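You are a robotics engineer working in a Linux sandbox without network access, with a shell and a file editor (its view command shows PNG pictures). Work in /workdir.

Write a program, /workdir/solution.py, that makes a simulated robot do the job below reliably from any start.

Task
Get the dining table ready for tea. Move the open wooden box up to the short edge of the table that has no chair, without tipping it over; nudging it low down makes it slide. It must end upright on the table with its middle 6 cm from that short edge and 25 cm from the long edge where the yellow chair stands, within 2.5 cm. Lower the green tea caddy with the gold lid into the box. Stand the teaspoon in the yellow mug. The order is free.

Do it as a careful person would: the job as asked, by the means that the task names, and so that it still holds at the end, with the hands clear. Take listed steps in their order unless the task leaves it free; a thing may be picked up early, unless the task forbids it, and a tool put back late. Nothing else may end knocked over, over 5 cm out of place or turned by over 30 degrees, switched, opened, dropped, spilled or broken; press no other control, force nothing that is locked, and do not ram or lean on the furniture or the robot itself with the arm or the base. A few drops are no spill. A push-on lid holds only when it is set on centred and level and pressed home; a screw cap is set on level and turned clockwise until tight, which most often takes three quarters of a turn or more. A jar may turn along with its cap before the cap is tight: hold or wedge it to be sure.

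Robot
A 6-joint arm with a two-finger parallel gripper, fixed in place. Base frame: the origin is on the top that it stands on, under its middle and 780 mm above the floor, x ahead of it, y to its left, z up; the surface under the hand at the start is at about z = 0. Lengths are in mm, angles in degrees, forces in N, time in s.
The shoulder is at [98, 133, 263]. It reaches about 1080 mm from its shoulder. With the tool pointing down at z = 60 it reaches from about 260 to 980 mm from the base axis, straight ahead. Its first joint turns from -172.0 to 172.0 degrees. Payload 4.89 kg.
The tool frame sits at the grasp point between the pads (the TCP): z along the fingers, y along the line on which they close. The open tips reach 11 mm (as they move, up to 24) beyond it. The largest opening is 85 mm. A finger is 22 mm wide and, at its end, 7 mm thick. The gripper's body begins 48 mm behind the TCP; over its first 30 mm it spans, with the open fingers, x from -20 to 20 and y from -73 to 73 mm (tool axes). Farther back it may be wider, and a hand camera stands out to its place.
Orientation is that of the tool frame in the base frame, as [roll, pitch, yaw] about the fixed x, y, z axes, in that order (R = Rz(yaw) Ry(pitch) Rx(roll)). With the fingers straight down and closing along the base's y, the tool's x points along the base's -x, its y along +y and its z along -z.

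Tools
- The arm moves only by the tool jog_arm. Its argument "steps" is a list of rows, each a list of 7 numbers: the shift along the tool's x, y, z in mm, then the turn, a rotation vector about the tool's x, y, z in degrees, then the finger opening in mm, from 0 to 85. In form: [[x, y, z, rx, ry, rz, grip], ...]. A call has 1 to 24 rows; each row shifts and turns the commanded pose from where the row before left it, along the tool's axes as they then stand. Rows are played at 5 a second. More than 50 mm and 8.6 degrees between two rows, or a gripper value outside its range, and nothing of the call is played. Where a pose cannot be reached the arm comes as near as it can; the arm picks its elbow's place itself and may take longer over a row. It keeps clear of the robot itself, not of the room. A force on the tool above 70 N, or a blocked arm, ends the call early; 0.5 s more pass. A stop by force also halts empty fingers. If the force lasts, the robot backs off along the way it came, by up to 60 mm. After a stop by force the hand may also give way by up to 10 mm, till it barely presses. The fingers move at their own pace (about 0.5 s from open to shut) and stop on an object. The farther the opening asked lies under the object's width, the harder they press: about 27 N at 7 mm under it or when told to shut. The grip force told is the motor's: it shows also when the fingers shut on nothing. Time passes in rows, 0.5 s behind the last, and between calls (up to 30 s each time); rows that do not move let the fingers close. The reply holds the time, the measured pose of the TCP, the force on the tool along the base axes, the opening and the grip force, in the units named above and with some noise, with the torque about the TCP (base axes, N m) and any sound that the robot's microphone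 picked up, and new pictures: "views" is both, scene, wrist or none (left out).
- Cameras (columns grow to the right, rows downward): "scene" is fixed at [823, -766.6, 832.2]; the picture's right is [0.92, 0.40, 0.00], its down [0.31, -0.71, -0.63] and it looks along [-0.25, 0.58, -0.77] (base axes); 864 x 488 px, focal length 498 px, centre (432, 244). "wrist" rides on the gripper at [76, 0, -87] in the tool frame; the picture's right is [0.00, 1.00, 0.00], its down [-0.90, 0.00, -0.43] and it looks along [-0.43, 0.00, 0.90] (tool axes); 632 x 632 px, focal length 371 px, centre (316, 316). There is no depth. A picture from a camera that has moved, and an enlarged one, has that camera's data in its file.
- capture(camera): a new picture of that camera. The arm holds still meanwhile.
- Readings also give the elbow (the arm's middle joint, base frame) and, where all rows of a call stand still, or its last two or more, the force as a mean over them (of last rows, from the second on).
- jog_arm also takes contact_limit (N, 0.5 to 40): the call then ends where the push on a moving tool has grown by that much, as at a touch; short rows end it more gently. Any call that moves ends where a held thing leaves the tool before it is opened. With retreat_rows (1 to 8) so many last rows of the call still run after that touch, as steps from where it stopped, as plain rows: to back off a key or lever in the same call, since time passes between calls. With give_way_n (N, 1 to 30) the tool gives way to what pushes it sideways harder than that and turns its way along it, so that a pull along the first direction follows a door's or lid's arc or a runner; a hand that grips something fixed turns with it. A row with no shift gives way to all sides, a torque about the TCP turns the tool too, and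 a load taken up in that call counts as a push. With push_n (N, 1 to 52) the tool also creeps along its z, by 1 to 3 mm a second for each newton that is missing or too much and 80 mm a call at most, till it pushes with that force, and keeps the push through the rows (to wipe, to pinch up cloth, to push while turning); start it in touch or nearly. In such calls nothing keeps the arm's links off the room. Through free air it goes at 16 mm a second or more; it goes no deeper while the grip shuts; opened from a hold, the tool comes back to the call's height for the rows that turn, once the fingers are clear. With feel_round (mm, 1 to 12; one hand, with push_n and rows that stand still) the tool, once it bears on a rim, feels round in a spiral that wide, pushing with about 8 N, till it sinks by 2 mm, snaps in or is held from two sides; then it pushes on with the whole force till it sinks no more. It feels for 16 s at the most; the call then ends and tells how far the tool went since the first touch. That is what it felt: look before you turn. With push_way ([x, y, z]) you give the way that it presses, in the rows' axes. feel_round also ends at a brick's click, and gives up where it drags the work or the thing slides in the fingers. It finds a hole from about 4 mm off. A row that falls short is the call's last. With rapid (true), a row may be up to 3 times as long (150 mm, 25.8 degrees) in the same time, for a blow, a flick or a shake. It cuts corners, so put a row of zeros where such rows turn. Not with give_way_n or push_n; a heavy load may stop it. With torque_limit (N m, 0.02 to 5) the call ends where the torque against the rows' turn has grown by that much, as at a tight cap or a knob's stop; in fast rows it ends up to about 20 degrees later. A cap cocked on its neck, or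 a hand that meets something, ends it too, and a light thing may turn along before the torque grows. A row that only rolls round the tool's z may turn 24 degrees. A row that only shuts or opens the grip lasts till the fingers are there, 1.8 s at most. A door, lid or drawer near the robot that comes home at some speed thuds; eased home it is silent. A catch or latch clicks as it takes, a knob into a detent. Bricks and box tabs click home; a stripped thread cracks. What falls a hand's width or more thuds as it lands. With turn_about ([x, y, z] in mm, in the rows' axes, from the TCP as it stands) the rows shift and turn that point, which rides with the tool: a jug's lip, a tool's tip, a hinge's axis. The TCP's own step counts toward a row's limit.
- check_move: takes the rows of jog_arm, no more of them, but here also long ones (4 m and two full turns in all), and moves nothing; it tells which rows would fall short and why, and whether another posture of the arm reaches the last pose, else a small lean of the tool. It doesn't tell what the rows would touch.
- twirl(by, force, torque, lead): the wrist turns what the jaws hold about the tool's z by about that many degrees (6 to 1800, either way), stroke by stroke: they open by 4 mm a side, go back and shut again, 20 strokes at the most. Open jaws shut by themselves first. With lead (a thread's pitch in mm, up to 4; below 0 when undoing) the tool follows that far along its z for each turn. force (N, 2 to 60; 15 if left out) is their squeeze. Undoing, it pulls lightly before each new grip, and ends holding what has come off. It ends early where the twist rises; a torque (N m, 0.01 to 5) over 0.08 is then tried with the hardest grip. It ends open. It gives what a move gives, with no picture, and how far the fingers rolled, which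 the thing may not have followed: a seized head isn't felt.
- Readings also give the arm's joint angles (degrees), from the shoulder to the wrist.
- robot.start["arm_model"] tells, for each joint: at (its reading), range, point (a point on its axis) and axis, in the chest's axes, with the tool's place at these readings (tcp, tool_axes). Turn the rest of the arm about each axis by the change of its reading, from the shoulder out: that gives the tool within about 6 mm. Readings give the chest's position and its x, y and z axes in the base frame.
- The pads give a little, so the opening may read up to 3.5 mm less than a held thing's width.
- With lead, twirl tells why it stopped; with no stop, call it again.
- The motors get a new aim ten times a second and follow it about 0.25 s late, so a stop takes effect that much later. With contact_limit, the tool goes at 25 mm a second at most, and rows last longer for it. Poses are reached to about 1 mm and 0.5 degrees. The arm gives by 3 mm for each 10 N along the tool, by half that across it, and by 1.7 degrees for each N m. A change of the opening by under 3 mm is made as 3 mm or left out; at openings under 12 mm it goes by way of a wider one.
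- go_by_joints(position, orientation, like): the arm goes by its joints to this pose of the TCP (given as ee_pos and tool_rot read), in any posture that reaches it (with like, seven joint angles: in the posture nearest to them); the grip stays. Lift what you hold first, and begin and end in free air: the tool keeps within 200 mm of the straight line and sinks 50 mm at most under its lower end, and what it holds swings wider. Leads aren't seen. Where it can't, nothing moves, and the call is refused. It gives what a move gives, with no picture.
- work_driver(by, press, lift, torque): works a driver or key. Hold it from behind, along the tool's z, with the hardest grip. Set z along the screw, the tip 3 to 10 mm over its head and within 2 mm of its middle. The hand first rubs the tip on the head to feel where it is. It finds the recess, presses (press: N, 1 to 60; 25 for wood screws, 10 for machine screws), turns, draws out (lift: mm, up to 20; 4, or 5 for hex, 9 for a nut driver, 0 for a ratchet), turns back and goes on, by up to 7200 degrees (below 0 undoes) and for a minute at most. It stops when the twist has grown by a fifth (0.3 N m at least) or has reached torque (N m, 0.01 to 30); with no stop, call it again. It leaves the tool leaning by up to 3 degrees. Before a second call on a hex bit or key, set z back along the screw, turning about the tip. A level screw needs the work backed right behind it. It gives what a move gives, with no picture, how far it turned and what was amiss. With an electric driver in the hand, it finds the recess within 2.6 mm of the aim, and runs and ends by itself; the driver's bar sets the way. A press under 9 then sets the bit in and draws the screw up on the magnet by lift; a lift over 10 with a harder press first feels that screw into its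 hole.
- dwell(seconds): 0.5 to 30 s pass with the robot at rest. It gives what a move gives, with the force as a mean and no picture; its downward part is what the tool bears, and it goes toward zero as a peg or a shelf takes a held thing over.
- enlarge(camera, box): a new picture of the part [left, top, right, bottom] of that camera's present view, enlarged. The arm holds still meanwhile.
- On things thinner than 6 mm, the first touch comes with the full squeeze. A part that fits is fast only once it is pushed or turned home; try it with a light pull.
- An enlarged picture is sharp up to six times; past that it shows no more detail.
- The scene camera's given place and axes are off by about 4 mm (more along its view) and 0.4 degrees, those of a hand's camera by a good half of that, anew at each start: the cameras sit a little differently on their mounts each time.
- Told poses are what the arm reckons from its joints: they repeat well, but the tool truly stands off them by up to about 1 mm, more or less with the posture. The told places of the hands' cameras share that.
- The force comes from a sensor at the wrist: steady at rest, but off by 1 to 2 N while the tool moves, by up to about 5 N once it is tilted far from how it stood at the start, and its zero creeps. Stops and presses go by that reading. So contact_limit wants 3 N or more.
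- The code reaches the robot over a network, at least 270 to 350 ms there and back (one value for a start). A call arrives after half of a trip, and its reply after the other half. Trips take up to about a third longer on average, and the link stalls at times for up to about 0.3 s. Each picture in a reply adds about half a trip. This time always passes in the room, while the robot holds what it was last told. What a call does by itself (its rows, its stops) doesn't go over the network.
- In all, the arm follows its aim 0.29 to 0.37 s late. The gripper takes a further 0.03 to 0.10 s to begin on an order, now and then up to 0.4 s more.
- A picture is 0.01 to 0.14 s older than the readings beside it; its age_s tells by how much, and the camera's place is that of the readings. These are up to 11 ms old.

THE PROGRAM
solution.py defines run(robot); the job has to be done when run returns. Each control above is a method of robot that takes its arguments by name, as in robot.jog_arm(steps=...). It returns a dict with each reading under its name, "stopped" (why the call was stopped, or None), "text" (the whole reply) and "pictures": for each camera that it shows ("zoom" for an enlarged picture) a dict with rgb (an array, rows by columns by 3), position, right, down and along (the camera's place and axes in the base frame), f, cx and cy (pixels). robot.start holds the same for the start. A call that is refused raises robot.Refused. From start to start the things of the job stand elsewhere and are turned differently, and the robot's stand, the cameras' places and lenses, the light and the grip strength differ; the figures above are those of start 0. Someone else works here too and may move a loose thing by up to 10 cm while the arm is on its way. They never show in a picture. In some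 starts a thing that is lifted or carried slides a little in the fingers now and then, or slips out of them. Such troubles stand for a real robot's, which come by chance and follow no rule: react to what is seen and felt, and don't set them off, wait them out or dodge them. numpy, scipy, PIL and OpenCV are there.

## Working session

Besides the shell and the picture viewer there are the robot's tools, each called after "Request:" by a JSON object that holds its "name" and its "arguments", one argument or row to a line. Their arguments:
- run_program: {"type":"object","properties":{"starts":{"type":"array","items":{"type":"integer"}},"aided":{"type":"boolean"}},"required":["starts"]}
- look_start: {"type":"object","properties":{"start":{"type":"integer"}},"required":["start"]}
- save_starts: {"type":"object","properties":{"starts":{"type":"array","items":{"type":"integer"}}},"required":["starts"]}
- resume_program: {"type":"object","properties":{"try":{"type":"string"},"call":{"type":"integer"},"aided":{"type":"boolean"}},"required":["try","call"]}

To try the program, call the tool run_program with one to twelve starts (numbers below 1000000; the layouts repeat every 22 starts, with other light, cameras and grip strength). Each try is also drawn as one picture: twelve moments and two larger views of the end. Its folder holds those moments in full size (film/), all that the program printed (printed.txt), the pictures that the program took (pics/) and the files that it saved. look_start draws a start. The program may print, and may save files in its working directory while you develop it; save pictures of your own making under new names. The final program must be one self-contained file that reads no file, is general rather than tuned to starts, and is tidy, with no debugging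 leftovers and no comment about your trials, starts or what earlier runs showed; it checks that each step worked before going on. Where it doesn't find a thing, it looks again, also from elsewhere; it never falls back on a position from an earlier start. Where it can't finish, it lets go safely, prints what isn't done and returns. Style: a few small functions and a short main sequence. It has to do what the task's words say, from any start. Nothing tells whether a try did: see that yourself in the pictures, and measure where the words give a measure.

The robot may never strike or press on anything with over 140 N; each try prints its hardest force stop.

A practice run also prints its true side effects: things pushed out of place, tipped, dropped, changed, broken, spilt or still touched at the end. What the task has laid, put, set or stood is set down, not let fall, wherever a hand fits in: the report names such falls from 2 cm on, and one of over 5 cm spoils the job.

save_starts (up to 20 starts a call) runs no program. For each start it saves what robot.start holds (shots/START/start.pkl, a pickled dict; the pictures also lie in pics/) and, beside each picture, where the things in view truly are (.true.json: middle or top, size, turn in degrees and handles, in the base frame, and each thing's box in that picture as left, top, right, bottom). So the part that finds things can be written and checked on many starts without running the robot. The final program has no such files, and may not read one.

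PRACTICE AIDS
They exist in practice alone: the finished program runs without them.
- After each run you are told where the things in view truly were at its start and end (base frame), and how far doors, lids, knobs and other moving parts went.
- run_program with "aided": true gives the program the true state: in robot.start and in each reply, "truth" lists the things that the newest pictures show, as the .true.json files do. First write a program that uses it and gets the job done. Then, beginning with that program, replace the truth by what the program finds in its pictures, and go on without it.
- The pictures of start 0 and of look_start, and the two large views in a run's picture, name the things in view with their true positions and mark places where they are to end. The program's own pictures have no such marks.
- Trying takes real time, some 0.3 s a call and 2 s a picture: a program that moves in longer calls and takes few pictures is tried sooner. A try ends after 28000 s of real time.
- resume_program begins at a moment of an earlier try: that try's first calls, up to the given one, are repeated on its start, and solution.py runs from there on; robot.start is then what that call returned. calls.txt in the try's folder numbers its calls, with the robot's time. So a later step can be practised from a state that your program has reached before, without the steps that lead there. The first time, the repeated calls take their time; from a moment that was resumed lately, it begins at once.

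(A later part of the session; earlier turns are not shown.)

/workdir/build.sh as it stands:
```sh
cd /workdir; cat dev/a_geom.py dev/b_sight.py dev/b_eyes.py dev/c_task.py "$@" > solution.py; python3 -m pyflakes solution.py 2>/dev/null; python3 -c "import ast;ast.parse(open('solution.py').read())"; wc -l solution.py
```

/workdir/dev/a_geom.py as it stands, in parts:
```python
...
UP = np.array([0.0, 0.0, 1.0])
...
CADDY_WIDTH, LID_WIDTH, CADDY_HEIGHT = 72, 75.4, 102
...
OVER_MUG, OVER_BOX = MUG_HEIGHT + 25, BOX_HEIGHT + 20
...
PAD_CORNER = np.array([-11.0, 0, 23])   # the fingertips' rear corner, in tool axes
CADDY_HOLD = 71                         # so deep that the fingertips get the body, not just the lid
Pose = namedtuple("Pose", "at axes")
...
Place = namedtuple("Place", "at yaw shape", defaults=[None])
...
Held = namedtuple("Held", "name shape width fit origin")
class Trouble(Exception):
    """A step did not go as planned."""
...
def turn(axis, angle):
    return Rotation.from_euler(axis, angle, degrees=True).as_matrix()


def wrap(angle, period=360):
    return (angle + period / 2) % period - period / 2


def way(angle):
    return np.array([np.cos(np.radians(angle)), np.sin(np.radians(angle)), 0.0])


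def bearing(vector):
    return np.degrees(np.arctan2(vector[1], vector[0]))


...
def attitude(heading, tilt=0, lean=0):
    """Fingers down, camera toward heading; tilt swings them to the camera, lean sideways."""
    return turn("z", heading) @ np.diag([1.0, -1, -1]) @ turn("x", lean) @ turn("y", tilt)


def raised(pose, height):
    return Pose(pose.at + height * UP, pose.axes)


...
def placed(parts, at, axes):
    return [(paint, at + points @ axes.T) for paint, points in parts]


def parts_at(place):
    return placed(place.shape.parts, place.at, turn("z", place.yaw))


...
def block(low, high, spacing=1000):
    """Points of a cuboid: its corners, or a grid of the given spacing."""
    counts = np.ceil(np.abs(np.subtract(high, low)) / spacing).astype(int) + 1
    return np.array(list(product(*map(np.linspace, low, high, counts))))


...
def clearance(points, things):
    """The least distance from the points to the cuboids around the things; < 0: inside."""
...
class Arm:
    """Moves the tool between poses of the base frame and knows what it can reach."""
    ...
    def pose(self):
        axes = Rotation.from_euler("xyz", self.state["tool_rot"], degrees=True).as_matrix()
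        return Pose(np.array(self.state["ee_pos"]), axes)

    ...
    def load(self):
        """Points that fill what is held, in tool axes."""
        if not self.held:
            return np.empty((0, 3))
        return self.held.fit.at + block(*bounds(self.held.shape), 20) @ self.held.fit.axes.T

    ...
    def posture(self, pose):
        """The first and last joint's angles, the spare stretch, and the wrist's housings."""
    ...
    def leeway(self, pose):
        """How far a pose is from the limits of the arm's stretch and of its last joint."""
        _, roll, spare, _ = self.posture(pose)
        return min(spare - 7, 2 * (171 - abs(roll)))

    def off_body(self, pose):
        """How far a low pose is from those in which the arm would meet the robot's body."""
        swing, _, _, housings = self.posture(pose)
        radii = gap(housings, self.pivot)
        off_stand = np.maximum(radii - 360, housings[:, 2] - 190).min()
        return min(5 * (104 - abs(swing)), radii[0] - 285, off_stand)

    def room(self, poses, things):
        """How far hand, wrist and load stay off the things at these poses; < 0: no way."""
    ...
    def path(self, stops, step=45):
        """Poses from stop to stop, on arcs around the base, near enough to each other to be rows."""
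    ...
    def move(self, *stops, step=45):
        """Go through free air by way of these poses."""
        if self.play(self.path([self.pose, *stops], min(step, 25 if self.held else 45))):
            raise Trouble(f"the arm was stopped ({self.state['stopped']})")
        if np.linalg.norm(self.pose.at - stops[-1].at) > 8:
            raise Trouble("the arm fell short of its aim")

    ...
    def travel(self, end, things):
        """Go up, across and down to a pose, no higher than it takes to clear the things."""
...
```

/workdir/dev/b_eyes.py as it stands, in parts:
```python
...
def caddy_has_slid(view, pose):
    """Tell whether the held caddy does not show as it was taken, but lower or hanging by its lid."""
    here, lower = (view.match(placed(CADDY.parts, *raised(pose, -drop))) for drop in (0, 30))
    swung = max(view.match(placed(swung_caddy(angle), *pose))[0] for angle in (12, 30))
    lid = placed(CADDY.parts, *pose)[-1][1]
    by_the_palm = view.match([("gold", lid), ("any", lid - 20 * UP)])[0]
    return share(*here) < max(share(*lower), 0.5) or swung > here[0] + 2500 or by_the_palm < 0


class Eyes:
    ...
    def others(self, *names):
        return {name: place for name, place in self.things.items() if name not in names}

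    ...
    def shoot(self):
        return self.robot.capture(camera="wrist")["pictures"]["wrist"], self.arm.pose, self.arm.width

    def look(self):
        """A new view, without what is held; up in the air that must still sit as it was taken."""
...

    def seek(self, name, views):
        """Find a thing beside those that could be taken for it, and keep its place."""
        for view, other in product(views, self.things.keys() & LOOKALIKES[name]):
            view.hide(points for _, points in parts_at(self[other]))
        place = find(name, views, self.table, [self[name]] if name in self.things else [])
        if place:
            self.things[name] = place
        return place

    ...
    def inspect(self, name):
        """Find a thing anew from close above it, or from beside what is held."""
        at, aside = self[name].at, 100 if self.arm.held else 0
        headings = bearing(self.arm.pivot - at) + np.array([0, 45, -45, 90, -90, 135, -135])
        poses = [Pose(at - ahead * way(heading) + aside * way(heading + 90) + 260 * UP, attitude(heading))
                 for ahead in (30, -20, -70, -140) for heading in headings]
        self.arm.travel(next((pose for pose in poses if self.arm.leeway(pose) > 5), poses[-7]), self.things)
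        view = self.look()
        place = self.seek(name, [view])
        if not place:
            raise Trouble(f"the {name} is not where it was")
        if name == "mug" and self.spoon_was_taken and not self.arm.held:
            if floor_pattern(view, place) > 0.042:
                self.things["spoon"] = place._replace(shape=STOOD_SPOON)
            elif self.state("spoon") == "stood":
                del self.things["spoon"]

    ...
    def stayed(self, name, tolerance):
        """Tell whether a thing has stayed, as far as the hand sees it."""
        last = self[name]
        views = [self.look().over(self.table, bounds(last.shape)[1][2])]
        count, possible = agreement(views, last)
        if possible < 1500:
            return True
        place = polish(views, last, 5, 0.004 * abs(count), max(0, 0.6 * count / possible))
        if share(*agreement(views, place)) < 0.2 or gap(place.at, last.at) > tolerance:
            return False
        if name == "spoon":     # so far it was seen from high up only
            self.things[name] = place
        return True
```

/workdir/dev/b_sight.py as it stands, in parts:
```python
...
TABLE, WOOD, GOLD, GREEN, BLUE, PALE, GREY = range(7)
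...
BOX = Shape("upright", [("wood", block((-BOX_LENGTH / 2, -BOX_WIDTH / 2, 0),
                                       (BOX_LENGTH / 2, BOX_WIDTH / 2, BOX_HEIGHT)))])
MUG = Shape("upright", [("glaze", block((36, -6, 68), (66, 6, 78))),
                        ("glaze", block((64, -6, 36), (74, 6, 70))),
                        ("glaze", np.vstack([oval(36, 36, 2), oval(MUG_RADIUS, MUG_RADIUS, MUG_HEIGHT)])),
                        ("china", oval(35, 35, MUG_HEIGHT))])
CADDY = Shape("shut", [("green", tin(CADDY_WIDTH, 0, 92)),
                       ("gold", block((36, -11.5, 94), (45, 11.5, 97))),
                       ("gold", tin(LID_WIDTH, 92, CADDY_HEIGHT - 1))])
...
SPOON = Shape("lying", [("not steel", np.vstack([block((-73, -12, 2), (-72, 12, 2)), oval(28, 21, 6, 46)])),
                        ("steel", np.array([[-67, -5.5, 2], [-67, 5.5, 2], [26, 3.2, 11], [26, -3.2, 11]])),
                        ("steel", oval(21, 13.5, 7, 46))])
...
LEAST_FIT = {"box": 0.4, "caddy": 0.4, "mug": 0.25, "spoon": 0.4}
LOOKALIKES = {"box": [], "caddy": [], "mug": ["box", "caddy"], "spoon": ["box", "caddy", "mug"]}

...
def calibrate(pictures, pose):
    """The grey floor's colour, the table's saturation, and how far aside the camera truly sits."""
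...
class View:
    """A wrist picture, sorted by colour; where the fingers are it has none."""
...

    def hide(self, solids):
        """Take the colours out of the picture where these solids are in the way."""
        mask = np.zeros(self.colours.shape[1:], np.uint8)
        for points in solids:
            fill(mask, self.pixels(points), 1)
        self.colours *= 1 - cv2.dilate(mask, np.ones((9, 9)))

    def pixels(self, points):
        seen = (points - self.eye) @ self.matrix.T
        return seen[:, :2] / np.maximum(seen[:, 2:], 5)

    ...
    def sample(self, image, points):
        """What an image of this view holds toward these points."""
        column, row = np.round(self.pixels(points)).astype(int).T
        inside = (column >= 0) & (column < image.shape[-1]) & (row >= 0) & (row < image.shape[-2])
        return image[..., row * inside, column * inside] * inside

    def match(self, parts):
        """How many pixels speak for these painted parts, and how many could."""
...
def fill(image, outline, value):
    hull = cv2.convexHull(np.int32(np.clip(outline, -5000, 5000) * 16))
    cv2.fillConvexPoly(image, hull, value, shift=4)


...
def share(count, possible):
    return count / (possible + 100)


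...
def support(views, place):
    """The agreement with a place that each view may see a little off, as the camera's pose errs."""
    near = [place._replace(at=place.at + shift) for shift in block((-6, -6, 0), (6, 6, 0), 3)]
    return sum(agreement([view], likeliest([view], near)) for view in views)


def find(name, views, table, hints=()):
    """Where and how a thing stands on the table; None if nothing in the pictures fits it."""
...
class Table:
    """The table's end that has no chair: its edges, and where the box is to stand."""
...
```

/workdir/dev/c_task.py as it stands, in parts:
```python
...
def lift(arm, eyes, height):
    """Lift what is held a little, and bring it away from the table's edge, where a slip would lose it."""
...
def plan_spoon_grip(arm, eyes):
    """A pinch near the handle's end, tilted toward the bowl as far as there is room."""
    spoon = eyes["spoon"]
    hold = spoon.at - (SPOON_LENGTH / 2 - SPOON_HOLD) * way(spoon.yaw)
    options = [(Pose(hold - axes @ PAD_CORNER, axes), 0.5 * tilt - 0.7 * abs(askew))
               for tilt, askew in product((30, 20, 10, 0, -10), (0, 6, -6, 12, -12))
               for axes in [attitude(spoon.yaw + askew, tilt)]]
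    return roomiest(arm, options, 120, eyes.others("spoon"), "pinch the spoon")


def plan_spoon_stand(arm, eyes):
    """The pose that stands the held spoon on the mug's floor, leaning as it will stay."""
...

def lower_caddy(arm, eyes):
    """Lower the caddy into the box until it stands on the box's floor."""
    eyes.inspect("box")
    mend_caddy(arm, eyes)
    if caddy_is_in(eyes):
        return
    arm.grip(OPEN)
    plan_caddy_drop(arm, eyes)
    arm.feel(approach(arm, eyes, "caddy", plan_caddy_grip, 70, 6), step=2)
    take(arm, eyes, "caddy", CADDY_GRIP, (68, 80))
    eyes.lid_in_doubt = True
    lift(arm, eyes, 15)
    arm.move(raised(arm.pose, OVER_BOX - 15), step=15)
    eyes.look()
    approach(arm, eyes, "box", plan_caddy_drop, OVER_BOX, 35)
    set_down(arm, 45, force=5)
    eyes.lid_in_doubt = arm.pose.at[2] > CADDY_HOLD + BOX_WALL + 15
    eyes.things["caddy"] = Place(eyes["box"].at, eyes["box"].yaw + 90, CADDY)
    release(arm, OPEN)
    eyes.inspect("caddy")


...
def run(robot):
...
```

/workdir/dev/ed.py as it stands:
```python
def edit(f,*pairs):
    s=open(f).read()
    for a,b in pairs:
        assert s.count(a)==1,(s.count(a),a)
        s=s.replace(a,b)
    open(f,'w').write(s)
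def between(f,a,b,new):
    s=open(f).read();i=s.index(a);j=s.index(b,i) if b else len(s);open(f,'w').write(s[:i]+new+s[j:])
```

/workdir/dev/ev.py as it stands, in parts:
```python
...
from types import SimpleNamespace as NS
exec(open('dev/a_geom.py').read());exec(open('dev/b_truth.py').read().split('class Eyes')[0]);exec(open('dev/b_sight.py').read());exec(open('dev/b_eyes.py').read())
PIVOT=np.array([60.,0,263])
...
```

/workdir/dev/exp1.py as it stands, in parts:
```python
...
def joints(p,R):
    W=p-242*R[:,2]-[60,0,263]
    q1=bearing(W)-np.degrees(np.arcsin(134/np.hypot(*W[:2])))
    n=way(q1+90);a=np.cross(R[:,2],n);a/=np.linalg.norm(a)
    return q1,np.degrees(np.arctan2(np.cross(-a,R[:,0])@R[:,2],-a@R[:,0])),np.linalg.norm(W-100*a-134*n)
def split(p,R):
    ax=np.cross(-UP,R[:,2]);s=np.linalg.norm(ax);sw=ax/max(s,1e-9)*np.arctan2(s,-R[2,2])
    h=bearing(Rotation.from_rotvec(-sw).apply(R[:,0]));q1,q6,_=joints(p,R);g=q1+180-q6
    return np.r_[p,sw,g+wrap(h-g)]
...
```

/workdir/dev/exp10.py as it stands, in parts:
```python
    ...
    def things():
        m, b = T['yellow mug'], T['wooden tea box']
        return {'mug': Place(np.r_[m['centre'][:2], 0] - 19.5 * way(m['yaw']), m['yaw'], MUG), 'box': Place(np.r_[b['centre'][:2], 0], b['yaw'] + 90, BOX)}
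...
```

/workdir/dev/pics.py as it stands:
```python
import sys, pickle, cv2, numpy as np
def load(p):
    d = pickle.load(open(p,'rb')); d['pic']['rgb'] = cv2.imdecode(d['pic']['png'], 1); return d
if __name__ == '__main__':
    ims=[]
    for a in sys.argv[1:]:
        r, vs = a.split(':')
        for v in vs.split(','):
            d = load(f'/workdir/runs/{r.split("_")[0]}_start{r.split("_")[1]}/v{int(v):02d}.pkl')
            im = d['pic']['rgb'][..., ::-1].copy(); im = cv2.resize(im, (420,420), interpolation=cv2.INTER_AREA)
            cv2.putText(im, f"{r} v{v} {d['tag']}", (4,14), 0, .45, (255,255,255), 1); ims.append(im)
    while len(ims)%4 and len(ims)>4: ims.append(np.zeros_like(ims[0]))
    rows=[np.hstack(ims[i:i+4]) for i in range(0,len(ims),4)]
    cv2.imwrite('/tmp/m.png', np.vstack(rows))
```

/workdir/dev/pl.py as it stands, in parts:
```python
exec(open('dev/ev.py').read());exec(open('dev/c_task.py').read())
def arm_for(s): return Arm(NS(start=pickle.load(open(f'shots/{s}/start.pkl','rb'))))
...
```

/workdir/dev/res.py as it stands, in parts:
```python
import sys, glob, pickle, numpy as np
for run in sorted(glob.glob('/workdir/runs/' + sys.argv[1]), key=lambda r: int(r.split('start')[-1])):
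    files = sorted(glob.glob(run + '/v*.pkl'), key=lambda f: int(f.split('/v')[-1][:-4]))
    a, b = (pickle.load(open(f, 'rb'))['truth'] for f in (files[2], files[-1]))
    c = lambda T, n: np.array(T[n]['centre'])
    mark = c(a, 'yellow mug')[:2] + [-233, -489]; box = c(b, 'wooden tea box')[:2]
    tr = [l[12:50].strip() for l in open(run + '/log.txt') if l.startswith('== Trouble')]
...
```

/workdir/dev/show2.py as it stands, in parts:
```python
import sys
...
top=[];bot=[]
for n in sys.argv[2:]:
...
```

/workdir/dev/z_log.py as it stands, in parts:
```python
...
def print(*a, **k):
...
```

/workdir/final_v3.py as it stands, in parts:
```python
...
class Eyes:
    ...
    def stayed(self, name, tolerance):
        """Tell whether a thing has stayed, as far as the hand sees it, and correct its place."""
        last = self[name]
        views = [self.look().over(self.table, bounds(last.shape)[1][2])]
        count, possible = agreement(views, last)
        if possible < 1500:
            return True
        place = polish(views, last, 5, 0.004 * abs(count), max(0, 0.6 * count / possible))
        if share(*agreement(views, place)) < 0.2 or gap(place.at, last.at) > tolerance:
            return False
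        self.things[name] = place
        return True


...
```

```bash
cd /workdir && cat > dev/held12.py <<'E'
exec(open('dev/held.py').read().split("if __name__")[0])
C=pickle.load(open('/tmp/held.pkl','rb')); rows=[]
def gold(v,tool,z,x1): return v.sample(v.colours[GOLD],tool.at+block((-6,-36,z),(x1,36,z),2)@tool.axes.T).mean()
for c in C:
    c['pic']['rgb']=cv2.imdecode(c['pic']['png'],1); p=c['prev']
    if 'rgb' not in p[0]: p[0]['rgb']=cv2.imdecode(p[0]['png'],1)
    tool=Pose(*c['tool']); pose=Pose(*c['pose'])
    if pose.at[2]<85 or abs(tool.axes[:,0]@p[1][1][:,0])<0.999 or p[1][0][2]>90: continue
    v=View(c['pic'],tool,c['width'],c['cal']); r=View(p[0],Pose(*p[1]),c['width'],c['cal'])
    rows.append((*[round(float(gold(v,tool,-30,x1)/gold(r,Pose(*p[1]),-30,x1)),2) for x1 in (10,20,36)],round(float(gold(r,Pose(*p[1]),-30,20)),2),c['id'],round(c['drop']),c['tilt'],c['tab']))
good=sorted(r for r in rows if r[5]<12 and r[6]<7)
for r in good[:5]: print('g',*r)
for i in range(4): print(np.percentile([r[i] for r in good],[0,10,50,90,100]))
for r in sorted(rows):
    if r not in good: print(*r)
E
python dev/held12.py; grep -h "find caddy.* open" runs/0[2-5]*/log.txt | wc -l; grep -l "find caddy.* open" runs/0[2-5]*/log.txt
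```

```text
g 0.86 0.91 0.95 0.69 037_9:25 0 0 1
g 0.87 0.92 0.94 0.67 053_231:155 3 0 -1
g 0.9 0.93 0.96 0.66 037_42:38 1 0 1
g 0.95 0.97 0.97 0.67 053_231:46 3 0 -1
g 0.96 0.97 0.99 0.68 037_74:25 1 0 1
[ 0.86  0.99  1.01  1.75 16.11]
[0.91 0.99 1.01 1.59 2.45]
[0.94 0.99 1.01 1.23 1.45]
[0.13 0.21 0.65 0.69 0.69]
0.0 0.01 0.24 0.59 039_82:16 67 34 1
0.1 0.16 0.29 0.53 3005:130 60 30 1
0.21 0.44 0.61 0.69 053_235:31 53 35 1
0.25 0.41 0.59 0.47 053_235:19 50 41 -1
0.26 0.51 0.66 0.66 053_231:218 71 27 -1
0.48 0.39 0.63 0.31 041_101:28 45 34 1
0.63 0.6 0.78 0.27 041_110:16 33 38 1
0.71 0.8 0.85 0.68 053_235:43 33 0 1
0.79 0.86 0.9 0.66 053_231:116 45 34 -1
0.83 0.88 0.91 0.67 053_231:128 43 35 -1
0.92 0.94 0.93 0.62 041_105:16 40 40 1
0.92 0.95 0.96 0.67 053_231:167 15 1 -1
0.93 0.76 0.86 0.22 053_220:52 16 1 1
0.94 0.96 0.95 0.68 040_98:25 30 38 -1
67
runs/025_start0/log.txt
runs/025_start2/log.txt
runs/026_start42/log.txt
runs/031_start74/log.txt
runs/039_start82/log.txt
runs/053_start235/log.txt
```

```bash
cd /workdir && grep -n -B9 -A9 -m1 "not where it was" runs/053_start231/log.txt | cut -c1-170;  grep -n -A40 "not where it was" runs/053_start231/log.txt | grep "caddy" | tail -12 | cut -c1-170; python - <<'E'
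import pickle
d=pickle.load(open('/workdir/runs/053_start231/v218.pkl','rb')); print(d['truth']['green tea caddy lid'], d['truth']['green tea caddy'])
for r in ('025_start0','026_start42','031_start74'):
    d=pickle.load(open(f'/workdir/runs/{r}/v07.pkl','rb')); print(d.keys(), d['tag'])
E
```

```text
557-    find mug [868.5 -51.9] -45.7 upright 0.85
558-    find spoon None None
559-v224 inspect mug<persist 1927 [900 -52 260] 85.2
560-    find mug [872.9 -49.9] -3.0 upright 0.91
561-    floor_pattern 0.083
562-v225 inspect box<persist 1932 [ 658 -562  260] 85.2
563-    find box [ 643.2 -543.8] 43.2 upright 0.78
564-v226 inspect caddy<persist 1935 [ 503 -364  260] 85.2
565-    find caddy None None
566:== Trouble: the caddy is not where it was.
567-v227 survey<persist 1942 [ 252 -526  521] 85.2
568-v228 survey<persist 1946 [ 519 -321  521] 85.2
569-v229 survey<persist 1949 [620   0 522] 85.2
570-v230 survey<persist 1953 [520 321 520] 85.2
571-v231 survey<persist 1957 [251 526 518] 85.2
572-    find box [ 636.  -542.1] 42.7 upright 0.77
573-    find caddy [ 480.  -344.6] -154.1 shut 0.45
574-    find mug [867.4 -52.3] -44.8 upright 0.84
575-    find spoon None None
566:== Trouble: the caddy is not where it was.
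573-    find caddy [ 480.  -344.6] -154.1 shut 0.45
582-v234 inspect caddy<review 1981 [ 503 -364  259] 85.2
583-    find caddy None None
584:== Trouble: the caddy is not where it was.
591-    find caddy [ 480.3 -344.3] -153.3 shut 0.47
597-== Not done: lower the caddy into the box
{'name': 'green tea caddy lid', 'centre': [499.0, -331.0, 166.0], 'moves': 'turns', 'axis': [0.44, -0.9, 0.01], 'pivot': [471.0, -344.0, 142.0], 'now': 59.2, 'shut_open': [0.0, 110.0]} {'name': 'green tea caddy', 'centre': [482.0, -340.0, 81.0], 'size': [72.0, 72.0, 95.0], 'yaw': 116.0, 'tilt': 27, 'foot_top_z': [22.0, 140.0]}
dict_keys(['pic', 'truth', 'tag', 'pose', 'width', 'held', 'known']) inspect caddy
dict_keys(['pic', 'truth', 'tag', 'pose', 'width', 'held', 'known']) stayed spoon
dict_keys(['pic', 'truth', 'tag', 'pose', 'width', 'held', 'known']) stayed spoon
```

```bash
cd /workdir && python dev/show2.py 053_start231 218 219 226 234; sed -n 535,556p runs/053_start231/log.txt | cut -c1-190; python - <<'E'
import pickle
d=pickle.load(open('/workdir/runs/053_start231/v226.pkl','rb')); print(d['truth']['green tea caddy lid'], d['truth']['green tea caddy'])
E
```

```text
(array([1.02954545, 0.99545455, 0.975     ]), np.float32(0.69779086), np.float64(-2.2917616698088))
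    find caddy [ 507.8 -326.6] 24.9 shut 0.85
    feel True left [-1.3  0.8 13.6] F[-1.2, -0.3, 1.0] w0.0
v215 inspect caddy<persist 1857 [ 532 -345  260] 0.0
    find caddy [ 507.6 -326. ] 25.5 shut 0.85
v216 stayed caddy<persist 1864 [ 508 -325  141] 84.8
    stayed True [ 507.6 -326. ] 25.5 shut
    feel False left [-0.2 -0.2 -0.5] F[-0.5, 0.0, 0.0] w84.8
v217 stayed caddy<persist 1870 [ 507 -326   76] 84.8
    stayed True [ 507.6 -326. ] 25.5 shut
    feel False left [-0.  -0.1  0.6] F[-0.3, -0.7, 0.2] w84.8
    lift caddy from [ 508. -326.   72.] m308 to [ 507. -326.   86.] m308
v218 lower_caddy<persist 1878 [ 508 -326  176] 76.0 [caddy [482.0, -340.0, 81.0] y116.0 t27] [lid [499.0, -331.0, 166.0] yNone tNone]
== Trouble: the caddy has slid in the fingers.
    feel True left [ 0.5 -0.2 94.4] F[-0.8, -0.2, -2.0] w76.0
    feel False left [ 0.2  0.6 -0.4] F[-0.4, -0.5, -1.3] w76.0
v219 survey<persist 1897 [ 251 -527  519] 85.2 [caddy [478.0, -341.0, 48.0] y117.0 t0]
v220 survey<persist 1901 [ 519 -321  519] 85.2 [lid [470.0, -345.0, 122.0] yNone tNone]
v221 survey<persist 1905 [620  -1 519] 85.2
v222 survey<persist 1908 [520 321 519] 85.2
v223 survey<persist 1912 [251 526 522] 85.2
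    find box [ 635.8 -541.7] 43.0 upright 0.78
    find caddy [ 479.9 -345. ] -154.8 shut 0.45
{'name': 'green tea caddy lid', 'centre': [470.0, -345.0, 122.0], 'moves': 'turns', 'axis': [0.45, -0.89, 0.0], 'pivot': [444.0, -358.0, 96.0], 'now': 36.3, 'shut_open': [0.0, 110.0]} {'name': 'green tea caddy', 'centre': [478.0, -341.0, 48.0], 'size': [72.0, 72.0, 95.0], 'yaw': 117.0, 'tilt': 0, 'foot_top_z': [0.0, 95.0]}
```

View /tmp/m.png

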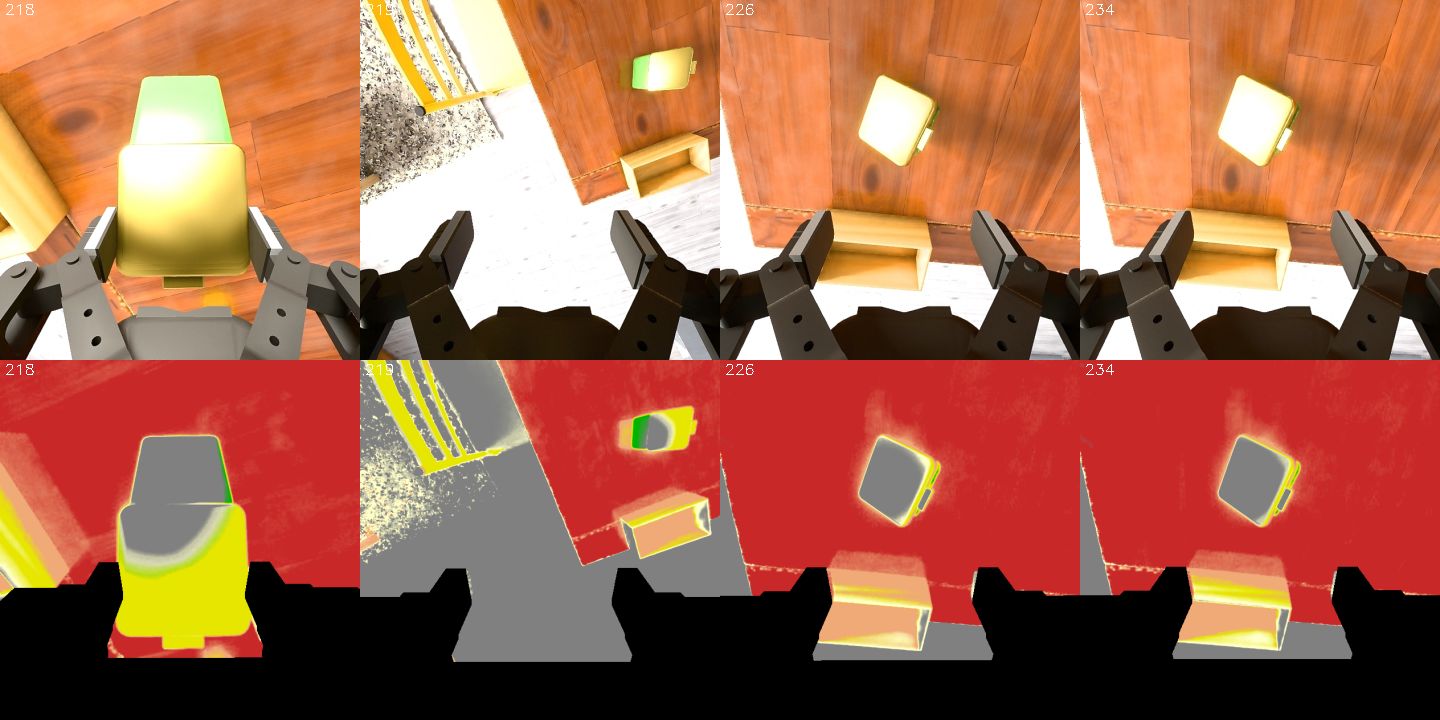

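```bash
cd /workdir && cat > /tmp/e.py <<'E'
import sys; sys.path.insert(0,'dev')
from ed import edit
edit('dev/a_geom.py',
('''        """How far a pose is from the limits of the arm's stretch and of its last joint."""
        _, roll, spare, _ = self.posture(pose)
        return min(spare - 7, 2 * (171 - abs(roll)))
''','''        """How far a pose is from the limits of the arm's stretch and of its last two joints."""
        swing, roll, spare, _ = self.posture(pose)
        bend = np.degrees(np.arcsin(abs(pose.axes[:, 2] @ way(swing + 90))))
        return min(spare - 7, 2 * (171 - abs(roll)), 2 * (66 - bend))
'''))
edit('dev/b_eyes.py',
('''    lid = placed(CADDY.parts, *pose)[-1][1]
    by_the_palm = view.match([("gold", lid), ("any", lid - 20 * UP)])[0]
    return share(*here) < max(share(*lower), 0.5) or swung > here[0] + 2500 or by_the_palm < 0
''','''    return share(*here) < max(share(*lower), 0.3) or swung > here[0] + 2500
'''),
('''        if name == "spoon":     # so far it was seen from high up only
''','''        if name != "box":       # from the side, its shaded walls can pass for the table
'''),
('''        """Tell whether a thing has stayed, as far as the hand sees it."""''',
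 '''        """Tell whether a thing has stayed, as far as the hand sees it, and correct its place."""'''),
('''    def seek(self, name, views):
''','''    def look_down(self, at, aside):
        """A view from close above a point, so far to one side of it."""
        headings = bearing(self.arm.pivot - at) + np.array([0, 45, -45, 90, -90, 135, -135])
        poses = [Pose(at - ahead * way(heading) + aside * way(heading + 90) + 260 * UP, attitude(heading))
                 for ahead in (30, -20, -70, -140) for heading in headings]
        self.arm.travel(next((pose for pose in poses if self.arm.leeway(pose) > 5), poses[-7]), self.things)
        return self.look()

    def lid_in_hand(self):
        """How much shows gold where the lid of a well held caddy is."""
        view, (at, axes) = View(*self.shoot(), self.calibration), self.arm.pose
        lid = block((-6, -36, 0), (30, 36, 0), 2) + [0, 0, CADDY_HOLD - CADDY_HEIGHT]
        return view.sample(view.colours[GOLD], at + lid @ axes.T).mean()

    def seek(self, name, views):
'''),
('''        """Find a thing anew from close above it, or from beside what is held."""
        at, aside = self[name].at, 100 if self.arm.held else 0
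        headings = bearing(self.arm.pivot - at) + np.array([0, 45, -45, 90, -90, 135, -135])
        poses = [Pose(at - ahead * way(heading) + aside * way(heading + 90) + 260 * UP, attitude(heading))
                 for ahead in (30, -20, -70, -140) for heading in headings]
        self.arm.travel(next((pose for pose in poses if self.arm.leeway(pose) > 5), poses[-7]), self.things)
        view = self.look()
        place = self.seek(name, [view])
        if not place:
            raise Trouble(f"the {name} is not where it was")
''','''        """Find a thing anew from close above it; from aside if the hand's load or a glare hides it."""
        for aside in (100, -100) if self.arm.held else (0, 100, -100):
            view = self.look_down(self[name].at, aside)
            if place := self.seek(name, [view]):
                break
        else:
            raise Trouble(f"the {name} is not where it was")
'''))
edit('dev/c_task.py',
('''    eyes.lid_in_doubt = True
    lift(arm, eyes, 15)
    arm.move(raised(arm.pose, OVER_BOX - 15), step=15)
    eyes.look()
''','''    lift_caddy(arm, eyes)
'''),
('''def lower_caddy(arm, eyes):
''','''def lift_caddy(arm, eyes):
    """Raise the held caddy over the height of the box, and make sure that it sits as it was taken."""
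    eyes.lid_in_doubt, as_taken = True, eyes.lid_in_hand()
    lift(arm, eyes, 15)
    arm.move(raised(arm.pose, OVER_BOX - 15), step=15)
    eyes.look()
    if eyes.lid_in_hand() < 0.75 * as_taken:
        raise Trouble("the caddy's lid has sunk between the fingers")


def lower_caddy(arm, eyes):
'''))
E
python /tmp/e.py; cat > dev/bend.py <<'E'
exec(open('dev/held.py').read().split("if __name__")[0])
class R: pass
R.start=pickle.load(open('shots/16/start.pkl','rb')); arm=Arm(R); B=[]
for f in glob.glob('runs/0[345]*/log.txt'):
    for l in open(f):
        if 'stayed mug' in l:
            d=pickle.load(open(f[:-7]+l.split()[0]+'.pkl','rb')); p=Pose(*d['pose']); B.append(np.degrees(np.arcsin(p.axes[:,2]@way(arm.posture(p)[0]+90))))
print(len(B),np.percentile(B,[0,1,5,25,50,75,95,99,100]).round())
d=pickle.load(open('runs/053_start4020/v26.pkl','rb'))
class E(Eyes):
    def __init__(s): pass
eyes=E(); S={'box':BOX,'caddy':CADDY,'mug':MUG,'spoon':SPOON}
eyes.things={k:Place(v[0],v[1],S[k]) for k,v in d['known'].items()}; arm.opening=32
print({k:(v.at.round(),round(v.yaw)) for k,v in eyes.things.items()})
g=plan_spoon_grip(arm,eyes); print(g.axes[:,2].round(2))
sp=eyes.things.pop('spoon'); arm.opening=0
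for tilt in (30,20,10,0,-10):
    axes=attitude(sp.yaw,tilt); at=sp.at-45*way(sp.yaw)-axes@PAD_CORNER
    arm.held=Held('spoon',SPOON,10,Pose((sp.at-at)@axes*[1,0,1],axes.T@turn('z',sp.yaw)),None)
    for mug in ((812,-133),(918,-98),(777,-98),(848,-27),(990,-60)):
        eyes.things['mug']=eyes.things['mug']._replace(at=np.array([*mug,0.])+[-15,15,0])
        try:
            p=plan_spoon_stand(arm,eyes); print(tilt,mug,p.axes[:,2].round(2),round(min(arm.room([raised(p,h) for h in (0,60,117)],eyes.others('mug')),arm.off_body(p))),end=' | ')
        except NoRoom: print(tilt,mug,'NO',end=' | ')
    print()
E
python dev/bend.py
```

```text
134 [ 7.  7.  7.  8.  8.  9. 12. 15. 15.]
{'box': (array([ 615., -404.,    0.]), 45), 'caddy': (array([ 259., -619.,    0.]), 109), 'mug': (array([ 798., -122.,    0.]), 313), 'spoon': (array([ 574., -262.,    0.]), 120)}
[ 0.09 -0.15 -0.98]
30 (812, -133) [ 0.63 -0.1  -0.77] 146 | 30 (918, -98) [ 0.64 -0.06 -0.77] 138 | 30 (777, -98) [ 0.64 -0.08 -0.77] 105 | 30 (848, -27) [ 0.64 -0.01 -0.77] 173 | 30 (990, -60) [ 0.64 -0.03 -0.77] 165 | 
20 (812, -133) [ 0.76 -0.12 -0.64] 126 | 20 (918, -98) [ 0.76 -0.08 -0.64] 105 | 20 (777, -98) [ 0.76 -0.09 -0.64] 85 | 20 (848, -27) [ 0.77 -0.01 -0.64] 139 | 20 (990, -60) [ 0.77 -0.04 -0.64] 128 | 
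10 (812, -133) [ 0.86 -0.14 -0.5 ] 90 | 10 (918, -98) [ 0.86 -0.08 -0.5 ] 79 | 10 (777, -98) [ 0.86 -0.1  -0.5 ] 73 | 10 (848, -27) [ 0.87 -0.01 -0.5 ] 90 | 10 (990, -60) [ 0.86 -0.04 -0.5 ] 89 | 
0 (812, -133) [ 0.93 -0.15 -0.34] 39 | 0 (918, -98) [ 0.94 -0.09 -0.34] 39 | 0 (777, -98) [ 0.93 -0.11 -0.34] 39 | 0 (848, -27) [ 0.94 -0.01 -0.34] 39 | 0 (990, -60) [ 0.94 -0.05 -0.34] 39 | 
-10 (812, -133) [-0.02  0.98 -0.17] 43 | -10 (918, -98) NO | -10 (777, -98) [-0.06  0.98 -0.17] 40 | -10 (848, -27) NO | -10 (990, -60) NO | 
```

```bash
cd /workdir && python - <<'E'
import sys; sys.path.insert(0,'dev')
from ed import edit
edit('dev/c_task.py',("product((30, 20, 10, 0, -10), (0, 6, -6, 12, -12))","product((30, 20, 10, 0), (0, 6, -6, 12, -12))"))
E
nproc; cat > dev/ev9.py <<'E'
exec(open('dev/held.py').read().split("if __name__")[0])
from multiprocessing import Pool
cv2.setNumThreads(1)
def one(run):
    files=sorted(glob.glob(run+'/v*.pkl'),key=lambda f:int(f.split('/v')[-1][:-4]))
    if len(files)<6: return []
    first=[load(f) for f in files[:5]]; cal=calibrate([d['pic'] for d in first],Pose(*first[-1]['pose']))
    T=Table([View(d['pic'],Pose(*d['pose']),d['width'],cal) for d in first],np.array([0,0,263.])); out=[]; seen=set()
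    for f in files[5:]:
        d=pickle.load(open(f,'rb'))
        if d['tag']!='inspect caddy' or 'box' not in d['known'] or 'caddy' not in d['known']: continue
        t=d['truth'].get('green tea caddy'); lid=d['truth'].get('green tea caddy lid',{}).get('now',0)
        if not t: continue
        state='fallen' if t['tilt']>45 else 'open' if lid>15 else 'shut'
        key=(state,tuple(np.round(np.array(t['centre'])/20)),tuple(np.round(d['pose'][0]/50)))
        if key in seen: continue
        seen.add(key); d=load(f); k=d['known']; box=Place(k['box'][0],k['box'][1],BOX); hint=[Place(k['caddy'][0],k['caddy'][1],CADDY)]
        res=[]
        for variant in (0,1):
            v=View(d['pic'],Pose(*d['pose']),d['width'],cal)
            if variant:
                m=np.zeros((632,632),np.uint8); fill(m,v.pixels(parts_at(box)[0][1]),1); v.colours[WOOD]*=1-cv2.dilate(m,np.ones((9,9)))
            p=find('caddy',[v],T,hint)
            res.append(p and (p.shape.state,round(float(np.hypot(*(p.at[:2]-t['centre'][:2]))),1),round(float(wrap(p.yaw-(t['yaw']-90)))),round(float(share(*support([v],p))),2)))
        out.append((run[5:]+':'+f.split('/v')[-1][:-4],state,round(lid),bool(clearance(np.array([[*t['centre'][:2],0.]]),{'b':box})<-25),*res))
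    return out
if __name__=='__main__':
    runs=['runs/025_start0','runs/025_start2','runs/026_start42','runs/031_start74','runs/031_start59','runs/039_start82']+sorted(glob.glob('runs/053*')+glob.glob('runs/041*'))
    with Pool(4) as P: R=sum(P.map(one,runs,1),[])
    pickle.dump(R,open('/tmp/ev9.pkl','wb'))
    ok=lambda r,x: x and x[0]==r[1] and x[1]<12
    for r in R:
        if not(ok(r,r[4]) and ok(r,r[5])) or r[1]=='open': print(*r)
    for inside in (False,True):
        G=[r for r in R if r[1]=='shut' and r[3]==inside and ok(r,r[4]) and ok(r,r[5])]
        print(inside,len(G),[(np.percentile([r[i][1] for r in G],[50,90,100]).round(1),np.percentile([abs(r[i][2]) for r in G],[50,90,100]).round(),np.percentile([r[i][3] for r in G],[0,10,50]).round(2)) for i in (4,5)])
E
time OMP_NUM_THREADS=1 python dev/ev9.py
```

```text
2
025_start0:18 open 60 False ('open', 5.5, 7, 0.69) ('open', 5.6, 6, 0.69)
025_start2:16 open 61 False ('open', 9.8, -3, 0.62) ('open', 9.8, -3, 0.62)
026_start42:37 open 46 False ('open', 5.0, 0, 0.74) ('open', 4.6, 0, 0.75)
031_start74:246 open 32 False ('open', 1.8, 1, 0.77) ('open', 1.8, 1, 0.77)
039_start82:24 open 55 False ('open', 1.0, -1, 0.73) ('open', 1.0, -1, 0.73)
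053_start231:124 open 15 False ('shut', 4.8, -1, 0.73) ('shut', 4.8, -1, 0.73)
053_start231:136 open 18 False ('shut', 4.6, -1, 0.64) ('shut', 4.6, -1, 0.64)
053_start231:226 open 36 False None None
053_start235:69 fallen 0 False ('open', 130.3, -147, 0.45) ('fallen', 3.2, -179, 0.67)
False 81 [(array([2.3, 5.2, 7.2]), array([ 0.,  1., 92.]), array([0.8 , 0.84, 0.92])), (array([2.3, 5.2, 7.2]), array([ 0.,  1., 92.]), array([0.8 , 0.84, 0.92]))]
True 48 [(array([3. , 6.6, 7.2]), array([ 0.,  1., 91.]), array([0.91, 0.97, 0.98])), (array([3.2, 6.5, 7.1]), array([ 0.,  1., 90.]), array([0.97, 0.98, 0.99]))]
real	5m8.055s
user	9m50.561s
sys	0m3.900s
```

```bash
cd /workdir && python - <<'E'
import sys,pickle; sys.path.insert(0,'dev')
from ed import edit
edit('dev/b_sight.py',
('''LOOKALIKES = {"box": [], "caddy": [], "mug"''','''LOOKALIKES = {"box": [], "caddy": ["box"], "mug"'''),
('''    def hide(self, solids):
        """Take the colours out of the picture where these solids are in the way."""''',
'''    def hide(self, solids, colour=None):
        """Take one colour or all out of the picture where these solids are in the way."""'''),
('''        self.colours *= 1 - cv2.dilate(mask, np.ones((9, 9)))''',
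 '''        self.colours[... if colour is None else colour] *= 1 - cv2.dilate(mask, np.ones((9, 9)))'''))
edit('dev/b_eyes.py',
('''        for view, other in product(views, self.things.keys() & LOOKALIKES[name]):
            view.hide(points for _, points in parts_at(self[other]))
''','''        colour = WOOD if name == "caddy" else None      # the caddy may stand in the box
        for view, other in product(views, self.things.keys() & LOOKALIKES[name]):
            view.hide([points for _, points in parts_at(self[other])], colour)
'''))
for r in pickle.load(open('/tmp/ev9.pkl','rb')):
    if r[1]=='shut' and r[4] and abs(r[4][2])>10: print(*r)
E
sh build.sh dev/z_log.py
```

```text
031_start59:31 shut 14 False ('shut', 7.2, -92, 0.85) ('shut', 7.2, -92, 0.85)
039_start82:51 shut 0 True ('shut', 1.2, -91, 0.97) ('shut', 0.9, -90, 0.98)
041_start100:22 shut 0 True ('shut', 3.0, -89, 0.96) ('shut', 3.1, -89, 0.98)
041_start100:31 shut 0 True ('shut', 3.5, -90, 0.93) ('shut', 3.2, -90, 0.97)
053_start225:28 shut 0 True ('shut', 4.3, -90, 0.98) ('shut', 4.4, -90, 0.99)
1198 solution.py
```

Request:
{"name": "run_program", "arguments": {
  "starts": [4020,235,220,231,3005,237],
  "aided": true
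}}

```text
start 4020: the program ran to its end; ended at 513 s after 213 calls; force stops 0; side effects: none; picture: runs/054_start4020/film.png
truly, at the start (base frame, mm): wooden tea box middle [616.0, -400.0, 43.0], turned -45.0 degrees; dining table top [293.0, 4.0, 0.0], turned -47.0 degrees; green tea caddy middle [264.0, -613.0, 48.0], turned -159.0 degrees; teaspoon middle [551.0, -212.0, 6.0], turned 32.0 degrees; yellow mug middle [812.0, -133.0, 46.0], turned -45.0 degrees; green tea caddy lid middle [263.0, -613.0, 100.0], turned to -0.0 degrees (shut 0.0, open 110.0)
truly, at the end (base frame, mm): wooden tea box middle [570.0, -624.0, 43.0], turned -47.0 degrees; dining table top [293.0, 4.0, 0.0], turned -47.0 degrees; green tea caddy middle [568.0, -624.0, 54.0], turned -137.0 degrees; teaspoon middle [819.0, -123.0, 67.0], turned 118.0 degrees; yellow mug middle [812.0, -133.0, 46.0], turned -45.0 degrees; green tea caddy lid middle [568.0, -623.0, 106.0], turned to -0.0 degrees (shut 0.0, open 110.0)
truly, parts that move: green tea caddy lid turns from 0 (shut) to 110 (open) degrees: -0 at the start, -0 to 45.8 on the way, -0 at the end
Trouble: the spoon slipped out of the fingers.
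Trouble: the caddy has slid in the fingers.
Trouble: the caddy has slid in the fingers.
The table is ready for tea.

start 235: the program ran to its end; ended at 229 s after 89 calls; force stops 0; side effects: none; picture: runs/054_start235/film.png
truly, at the start (base frame, mm): wooden tea box middle [539.0, -153.0, 43.0], turned -45.0 degrees; dining table top [329.0, 110.0, 0.0], turned -47.0 degrees; green tea caddy middle [291.0, -472.0, 48.0], turned -76.0 degrees; teaspoon middle [853.0, -306.0, 6.0], turned -49.0 degrees; yellow mug middle [848.0, -27.0, 46.0], turned -45.0 degrees; green tea caddy lid middle [291.0, -473.0, 100.0], turned to -0.0 degrees (shut 0.0, open 110.0)
truly, at the end (base frame, mm): wooden tea box middle [606.0, -513.0, 43.0], turned -46.0 degrees; green tea caddy middle [601.0, -511.0, 54.0], turned 44.0 degrees; yellow mug middle [848.0, -27.0, 46.0], turned -45.0 degrees; green tea caddy lid middle [602.0, -511.0, 106.0], turned to -0.0 degrees (shut 0.0, open 110.0)
truly, parts that move: green tea caddy lid turns from 0 (shut) to 110 (open) degrees: -0 at the start, -0 to -0 on the way, -0 at the end
The table is ready for tea.

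start 220: the program ran to its end; ended at 209 s after 88 calls; force stops 0; side effects: none; picture: runs/054_start220/film.png
truly, at the start (base frame, mm): wooden tea box middle [588.0, -522.0, 43.0], turned -45.0 degrees; dining table top [329.0, 39.0, 0.0], turned -47.0 degrees; green tea caddy middle [473.0, -334.0, 48.0], turned 128.0 degrees; teaspoon middle [839.0, -362.0, 6.0], turned 162.0 degrees; yellow mug middle [848.0, -98.0, 46.0], turned -45.0 degrees; green tea caddy lid middle [473.0, -334.0, 100.0], turned to -0.0 degrees (shut 0.0, open 110.0)
truly, at the end (base frame, mm): wooden tea box middle [605.0, -583.0, 43.0], turned -47.0 degrees; dining table top [329.0, 39.0, 0.0], turned -47.0 degrees; green tea caddy middle [603.0, -580.0, 54.0], turned -137.0 degrees; teaspoon middle [853.0, -86.0, 65.0], turned 84.0 degrees; yellow mug middle [848.0, -98.0, 46.0], turned -45.0 degrees; green tea caddy lid middle [603.0, -579.0, 106.0], turned to -0.0 degrees (shut 0.0, open 110.0)
truly, parts that move: green tea caddy lid turns from 0 (shut) to 110 (open) degrees: -0 at the start, -0 to -0 on the way, -0 at the end
The table is ready for tea.

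start 231: the program ran to its end; ended at 763 s after 305 calls; force stops 0; side effects: none; picture: runs/054_start231/film.png
truly, at the start (base frame, mm): wooden tea box middle [649.0, -273.0, 43.0], turned -45.0 degrees; dining table top [364.0, 74.0, 0.0], turned -47.0 degrees; green tea caddy middle [456.0, -292.0, 48.0], turned 116.0 degrees; teaspoon middle [793.0, -385.0, 6.0], turned -127.0 degrees; yellow mug middle [883.0, -63.0, 46.0], turned -45.0 degrees; green tea caddy lid middle [457.0, -292.0, 100.0], turned to -0.0 degrees (shut 0.0, open 110.0); coaster middle [333.0, 54.0, 4.0], turned -45.0 degrees
truly, at the end (base frame, mm): wooden tea box middle [638.0, -543.0, 43.0], turned -47.0 degrees; dining table top [364.0, 74.0, 0.0], turned -47.0 degrees; green tea caddy middle [641.0, -540.0, 54.0], turned -137.0 degrees; teaspoon middle [891.0, -50.0, 67.0], turned 62.0 degrees; yellow mug middle [883.0, -63.0, 46.0], turned -45.0 degrees; green tea caddy lid middle [641.0, -540.0, 106.0], turned to -0.0 degrees (shut 0.0, open 110.0)
truly, parts that move: green tea caddy lid turns from 0 (shut) to 110 (open) degrees: -0 at the start, -0 to 60.3 on the way, -0 at the end
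Trouble: the spoon slipped out of the fingers.
Trouble: the spoon slipped out of the fingers.
Trouble: the spoon slipped out of the fingers.
Trouble: the caddy has slid in the fingers.
Trouble: the caddy has slid in the fingers.
Trouble: the caddy's lid has sunk between the fingers.
The table is ready for tea.

start 3005: the program ran to its end; ended at 279 s after 118 calls; force stops 0; side effects: none; picture: runs/054_start3005/film.png
truly, at the start (base frame, mm): wooden tea box middle [534.0, -590.0, 43.0], turned -45.0 degrees; dining table top [364.0, 74.0, 0.0], turned -46.0 degrees; green tea caddy middle [432.0, -499.0, 48.0], turned 124.0 degrees; teaspoon middle [645.0, -191.0, 6.0], turned 177.0 degrees; yellow mug middle [883.0, -62.0, 46.0], turned -45.0 degrees
truly, at the end (base frame, mm): wooden tea box middle [647.0, -555.0, 43.0], turned -46.0 degrees; dining table top [364.0, 74.0, 0.0], turned -46.0 degrees; green tea caddy middle [647.0, -551.0, 54.0], turned -136.0 degrees; teaspoon middle [890.0, -49.0, 66.0], turned 71.0 degrees; yellow mug middle [883.0, -62.0, 46.0], turned -45.0 degrees; green tea caddy lid middle [647.0, -551.0, 106.0], turned to -0.0 degrees (shut 0.0, open 110.0)
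truly, parts that move: green tea caddy lid turns from 0 (shut) to 110 (open) degrees: -0 at the start, -0 to -0 on the way, -0 at the end
Trouble: the spoon slipped out of the fingers.
The table is ready for tea.

start 237: the program ran to its end; ended at 487 s after 200 calls; force stops 0; side effects: none; picture: runs/054_start237/film.png
truly, at the start (base frame, mm): wooden tea box middle [745.0, -408.0, 43.0], turned -45.0 degrees; dining table top [293.0, 74.0, 0.0], turned -46.0 degrees; green tea caddy middle [293.0, -566.0, 48.0], turned -118.0 degrees; teaspoon middle [512.0, -219.0, 6.0], turned 149.0 degrees; yellow mug middle [812.0, -62.0, 46.0], turned -45.0 degrees
truly, at the end (base frame, mm): wooden tea box middle [571.0, -549.0, 43.0], turned -47.0 degrees; dining table top [293.0, 74.0, 0.0], turned -46.0 degrees; green tea caddy middle [571.0, -550.0, 54.0], turned -137.0 degrees; teaspoon middle [818.0, -49.0, 65.0], turned 85.0 degrees; yellow mug middle [812.0, -62.0, 46.0], turned -45.0 degrees; green tea caddy lid middle [571.0, -550.0, 106.0], turned to -0.0 degrees (shut 0.0, open 110.0)
truly, parts that move: green tea caddy lid turns from 0 (shut) to 110 (open) degrees: -0 at the start, -0 to 40.4 on the way, -0 at the end
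Trouble: the spoon slipped out of the fingers.
Trouble: the caddy has slid in the fingers.
Trouble: the caddy has slid in the fingers.
The table is ready for tea.
```

```bash
cd /workdir && cat > dev/alarm.py <<'E'
import sys,glob,re,pickle,numpy as np
exec(open('dev/held.py').read().split("if __name__")[0])
good=[]
for run in sorted(glob.glob('runs/'+sys.argv[1])):
    first=[load(f'{run}/v{n:02d}.pkl') for n in range(1,6)]; cal=calibrate([d['pic'] for d in first],Pose(*first[-1]['pose']))
    L=[l for l in open(run+'/log.txt') if l.startswith(('v','=='))]; ref=None
    for l,nxt in zip(L,L[1:]):
        if not l.startswith('v'): continue
        f=f'{run}/{l.split()[0]}.pkl'; d=pickle.load(open(f,'rb'))
        if not d['held'] or d['held'][:2]!=('caddy','shut'): continue
        d=load(f); at,axes=d['pose']; v=View(d['pic'],Pose(at,axes),d['width'],cal); t=d['truth']['green tea caddy']
        g=v.sample(v.colours[GOLD],at+(block((-6,-36,0),(30,36,0),2)+[0,0,-31])@axes.T).mean()
        if at[2]<80: ref=g; continue
        drop=at[2]-71+48-t['centre'][2]; alarm='sunk' in nxt or 'slid' in nxt
        if alarm or drop>10: print(run[5:],l.split()[0],l.split()[1][:11],'drop',round(drop),'tilt',t['tilt'],'ratio %.2f'%(g/ref),nxt[12:50].strip() if alarm else 'no alarm')
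        elif 'lid_in_hand' in l: good.append((round(float(g/ref),2),round(float(ref),2)))
print('good',sorted(good))
E
python dev/alarm.py '054*'; python dev/res.py '054*'
```

```text
054_start231 v44 lift_caddy< drop 57 tilt 34 ratio 0.96 the caddy has slid in the fingers.
054_start231 v58 lift_caddy< drop 48 tilt 38 ratio 0.30 the caddy has slid in the fingers.
054_start231 v71 lift_caddy< drop 16 tilt 1 ratio 0.68 no alarm
054_start231 v72 lid_in_hand drop 17 tilt 1 ratio 0.66 the caddy's lid has sunk between the f
054_start237 v26 lift_caddy< drop 30 tilt 40 ratio 0.97 the caddy has slid in the fingers.
054_start237 v39 lift_caddy< drop 29 tilt 39 ratio 0.97 the caddy has slid in the fingers.
054_start4020 v26 lift_caddy< drop 29 tilt 39 ratio 0.92 the caddy has slid in the fingers.
054_start4020 v39 lift_caddy< drop 56 tilt 36 ratio 0.45 the caddy has slid in the fingers.
good [(0.99, 0.6), (0.99, 0.61), (1.0, 0.52), (1.02, 0.29), (1.02, 0.55), (1.14, 0.32)]
220 mark 11 words 9 caddy 54.0 spoon 65.0 views 31 []
231 mark 15 words 11 caddy 54.0 spoon 67.0 views 99 ['the spoon slipped out of the fingers.', 'the spoon slipped out of the fingers.', 'the spoon slipped out of the fingers.', 'the caddy has slid in the fingers.', 'the caddy has slid in the fingers.', "the caddy's lid has sunk between the f"]
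235 mark 9 words 9 caddy 54.0 spoon 69.0 views 31 []
237 mark 8 words 9 caddy 54.0 spoon 65.0 views 66 ['the spoon slipped out of the fingers.', 'the caddy has slid in the fingers.', 'the caddy has slid in the fingers.']
3005 mark 5 words 14 caddy 54.0 spoon 66.0 views 40 ['the spoon slipped out of the fingers.']
4020 mark 9 words 8 caddy 54.0 spoon 67.0 views 71 ['the spoon slipped out of the fingers.', 'the caddy has slid in the fingers.', 'the caddy has slid in the fingers.']
```

```bash
cd /workdir && sh build.sh && cp solution.py final_v4.py && awk 'length>110' solution.py | wc -l && python -m pyflakes solution.py 2>&1 | head; grep -c "pickle\|truth\|open(" solution.py
```

```text
1148 solution.py
0
python3.13: No module named pyflakes
0
```

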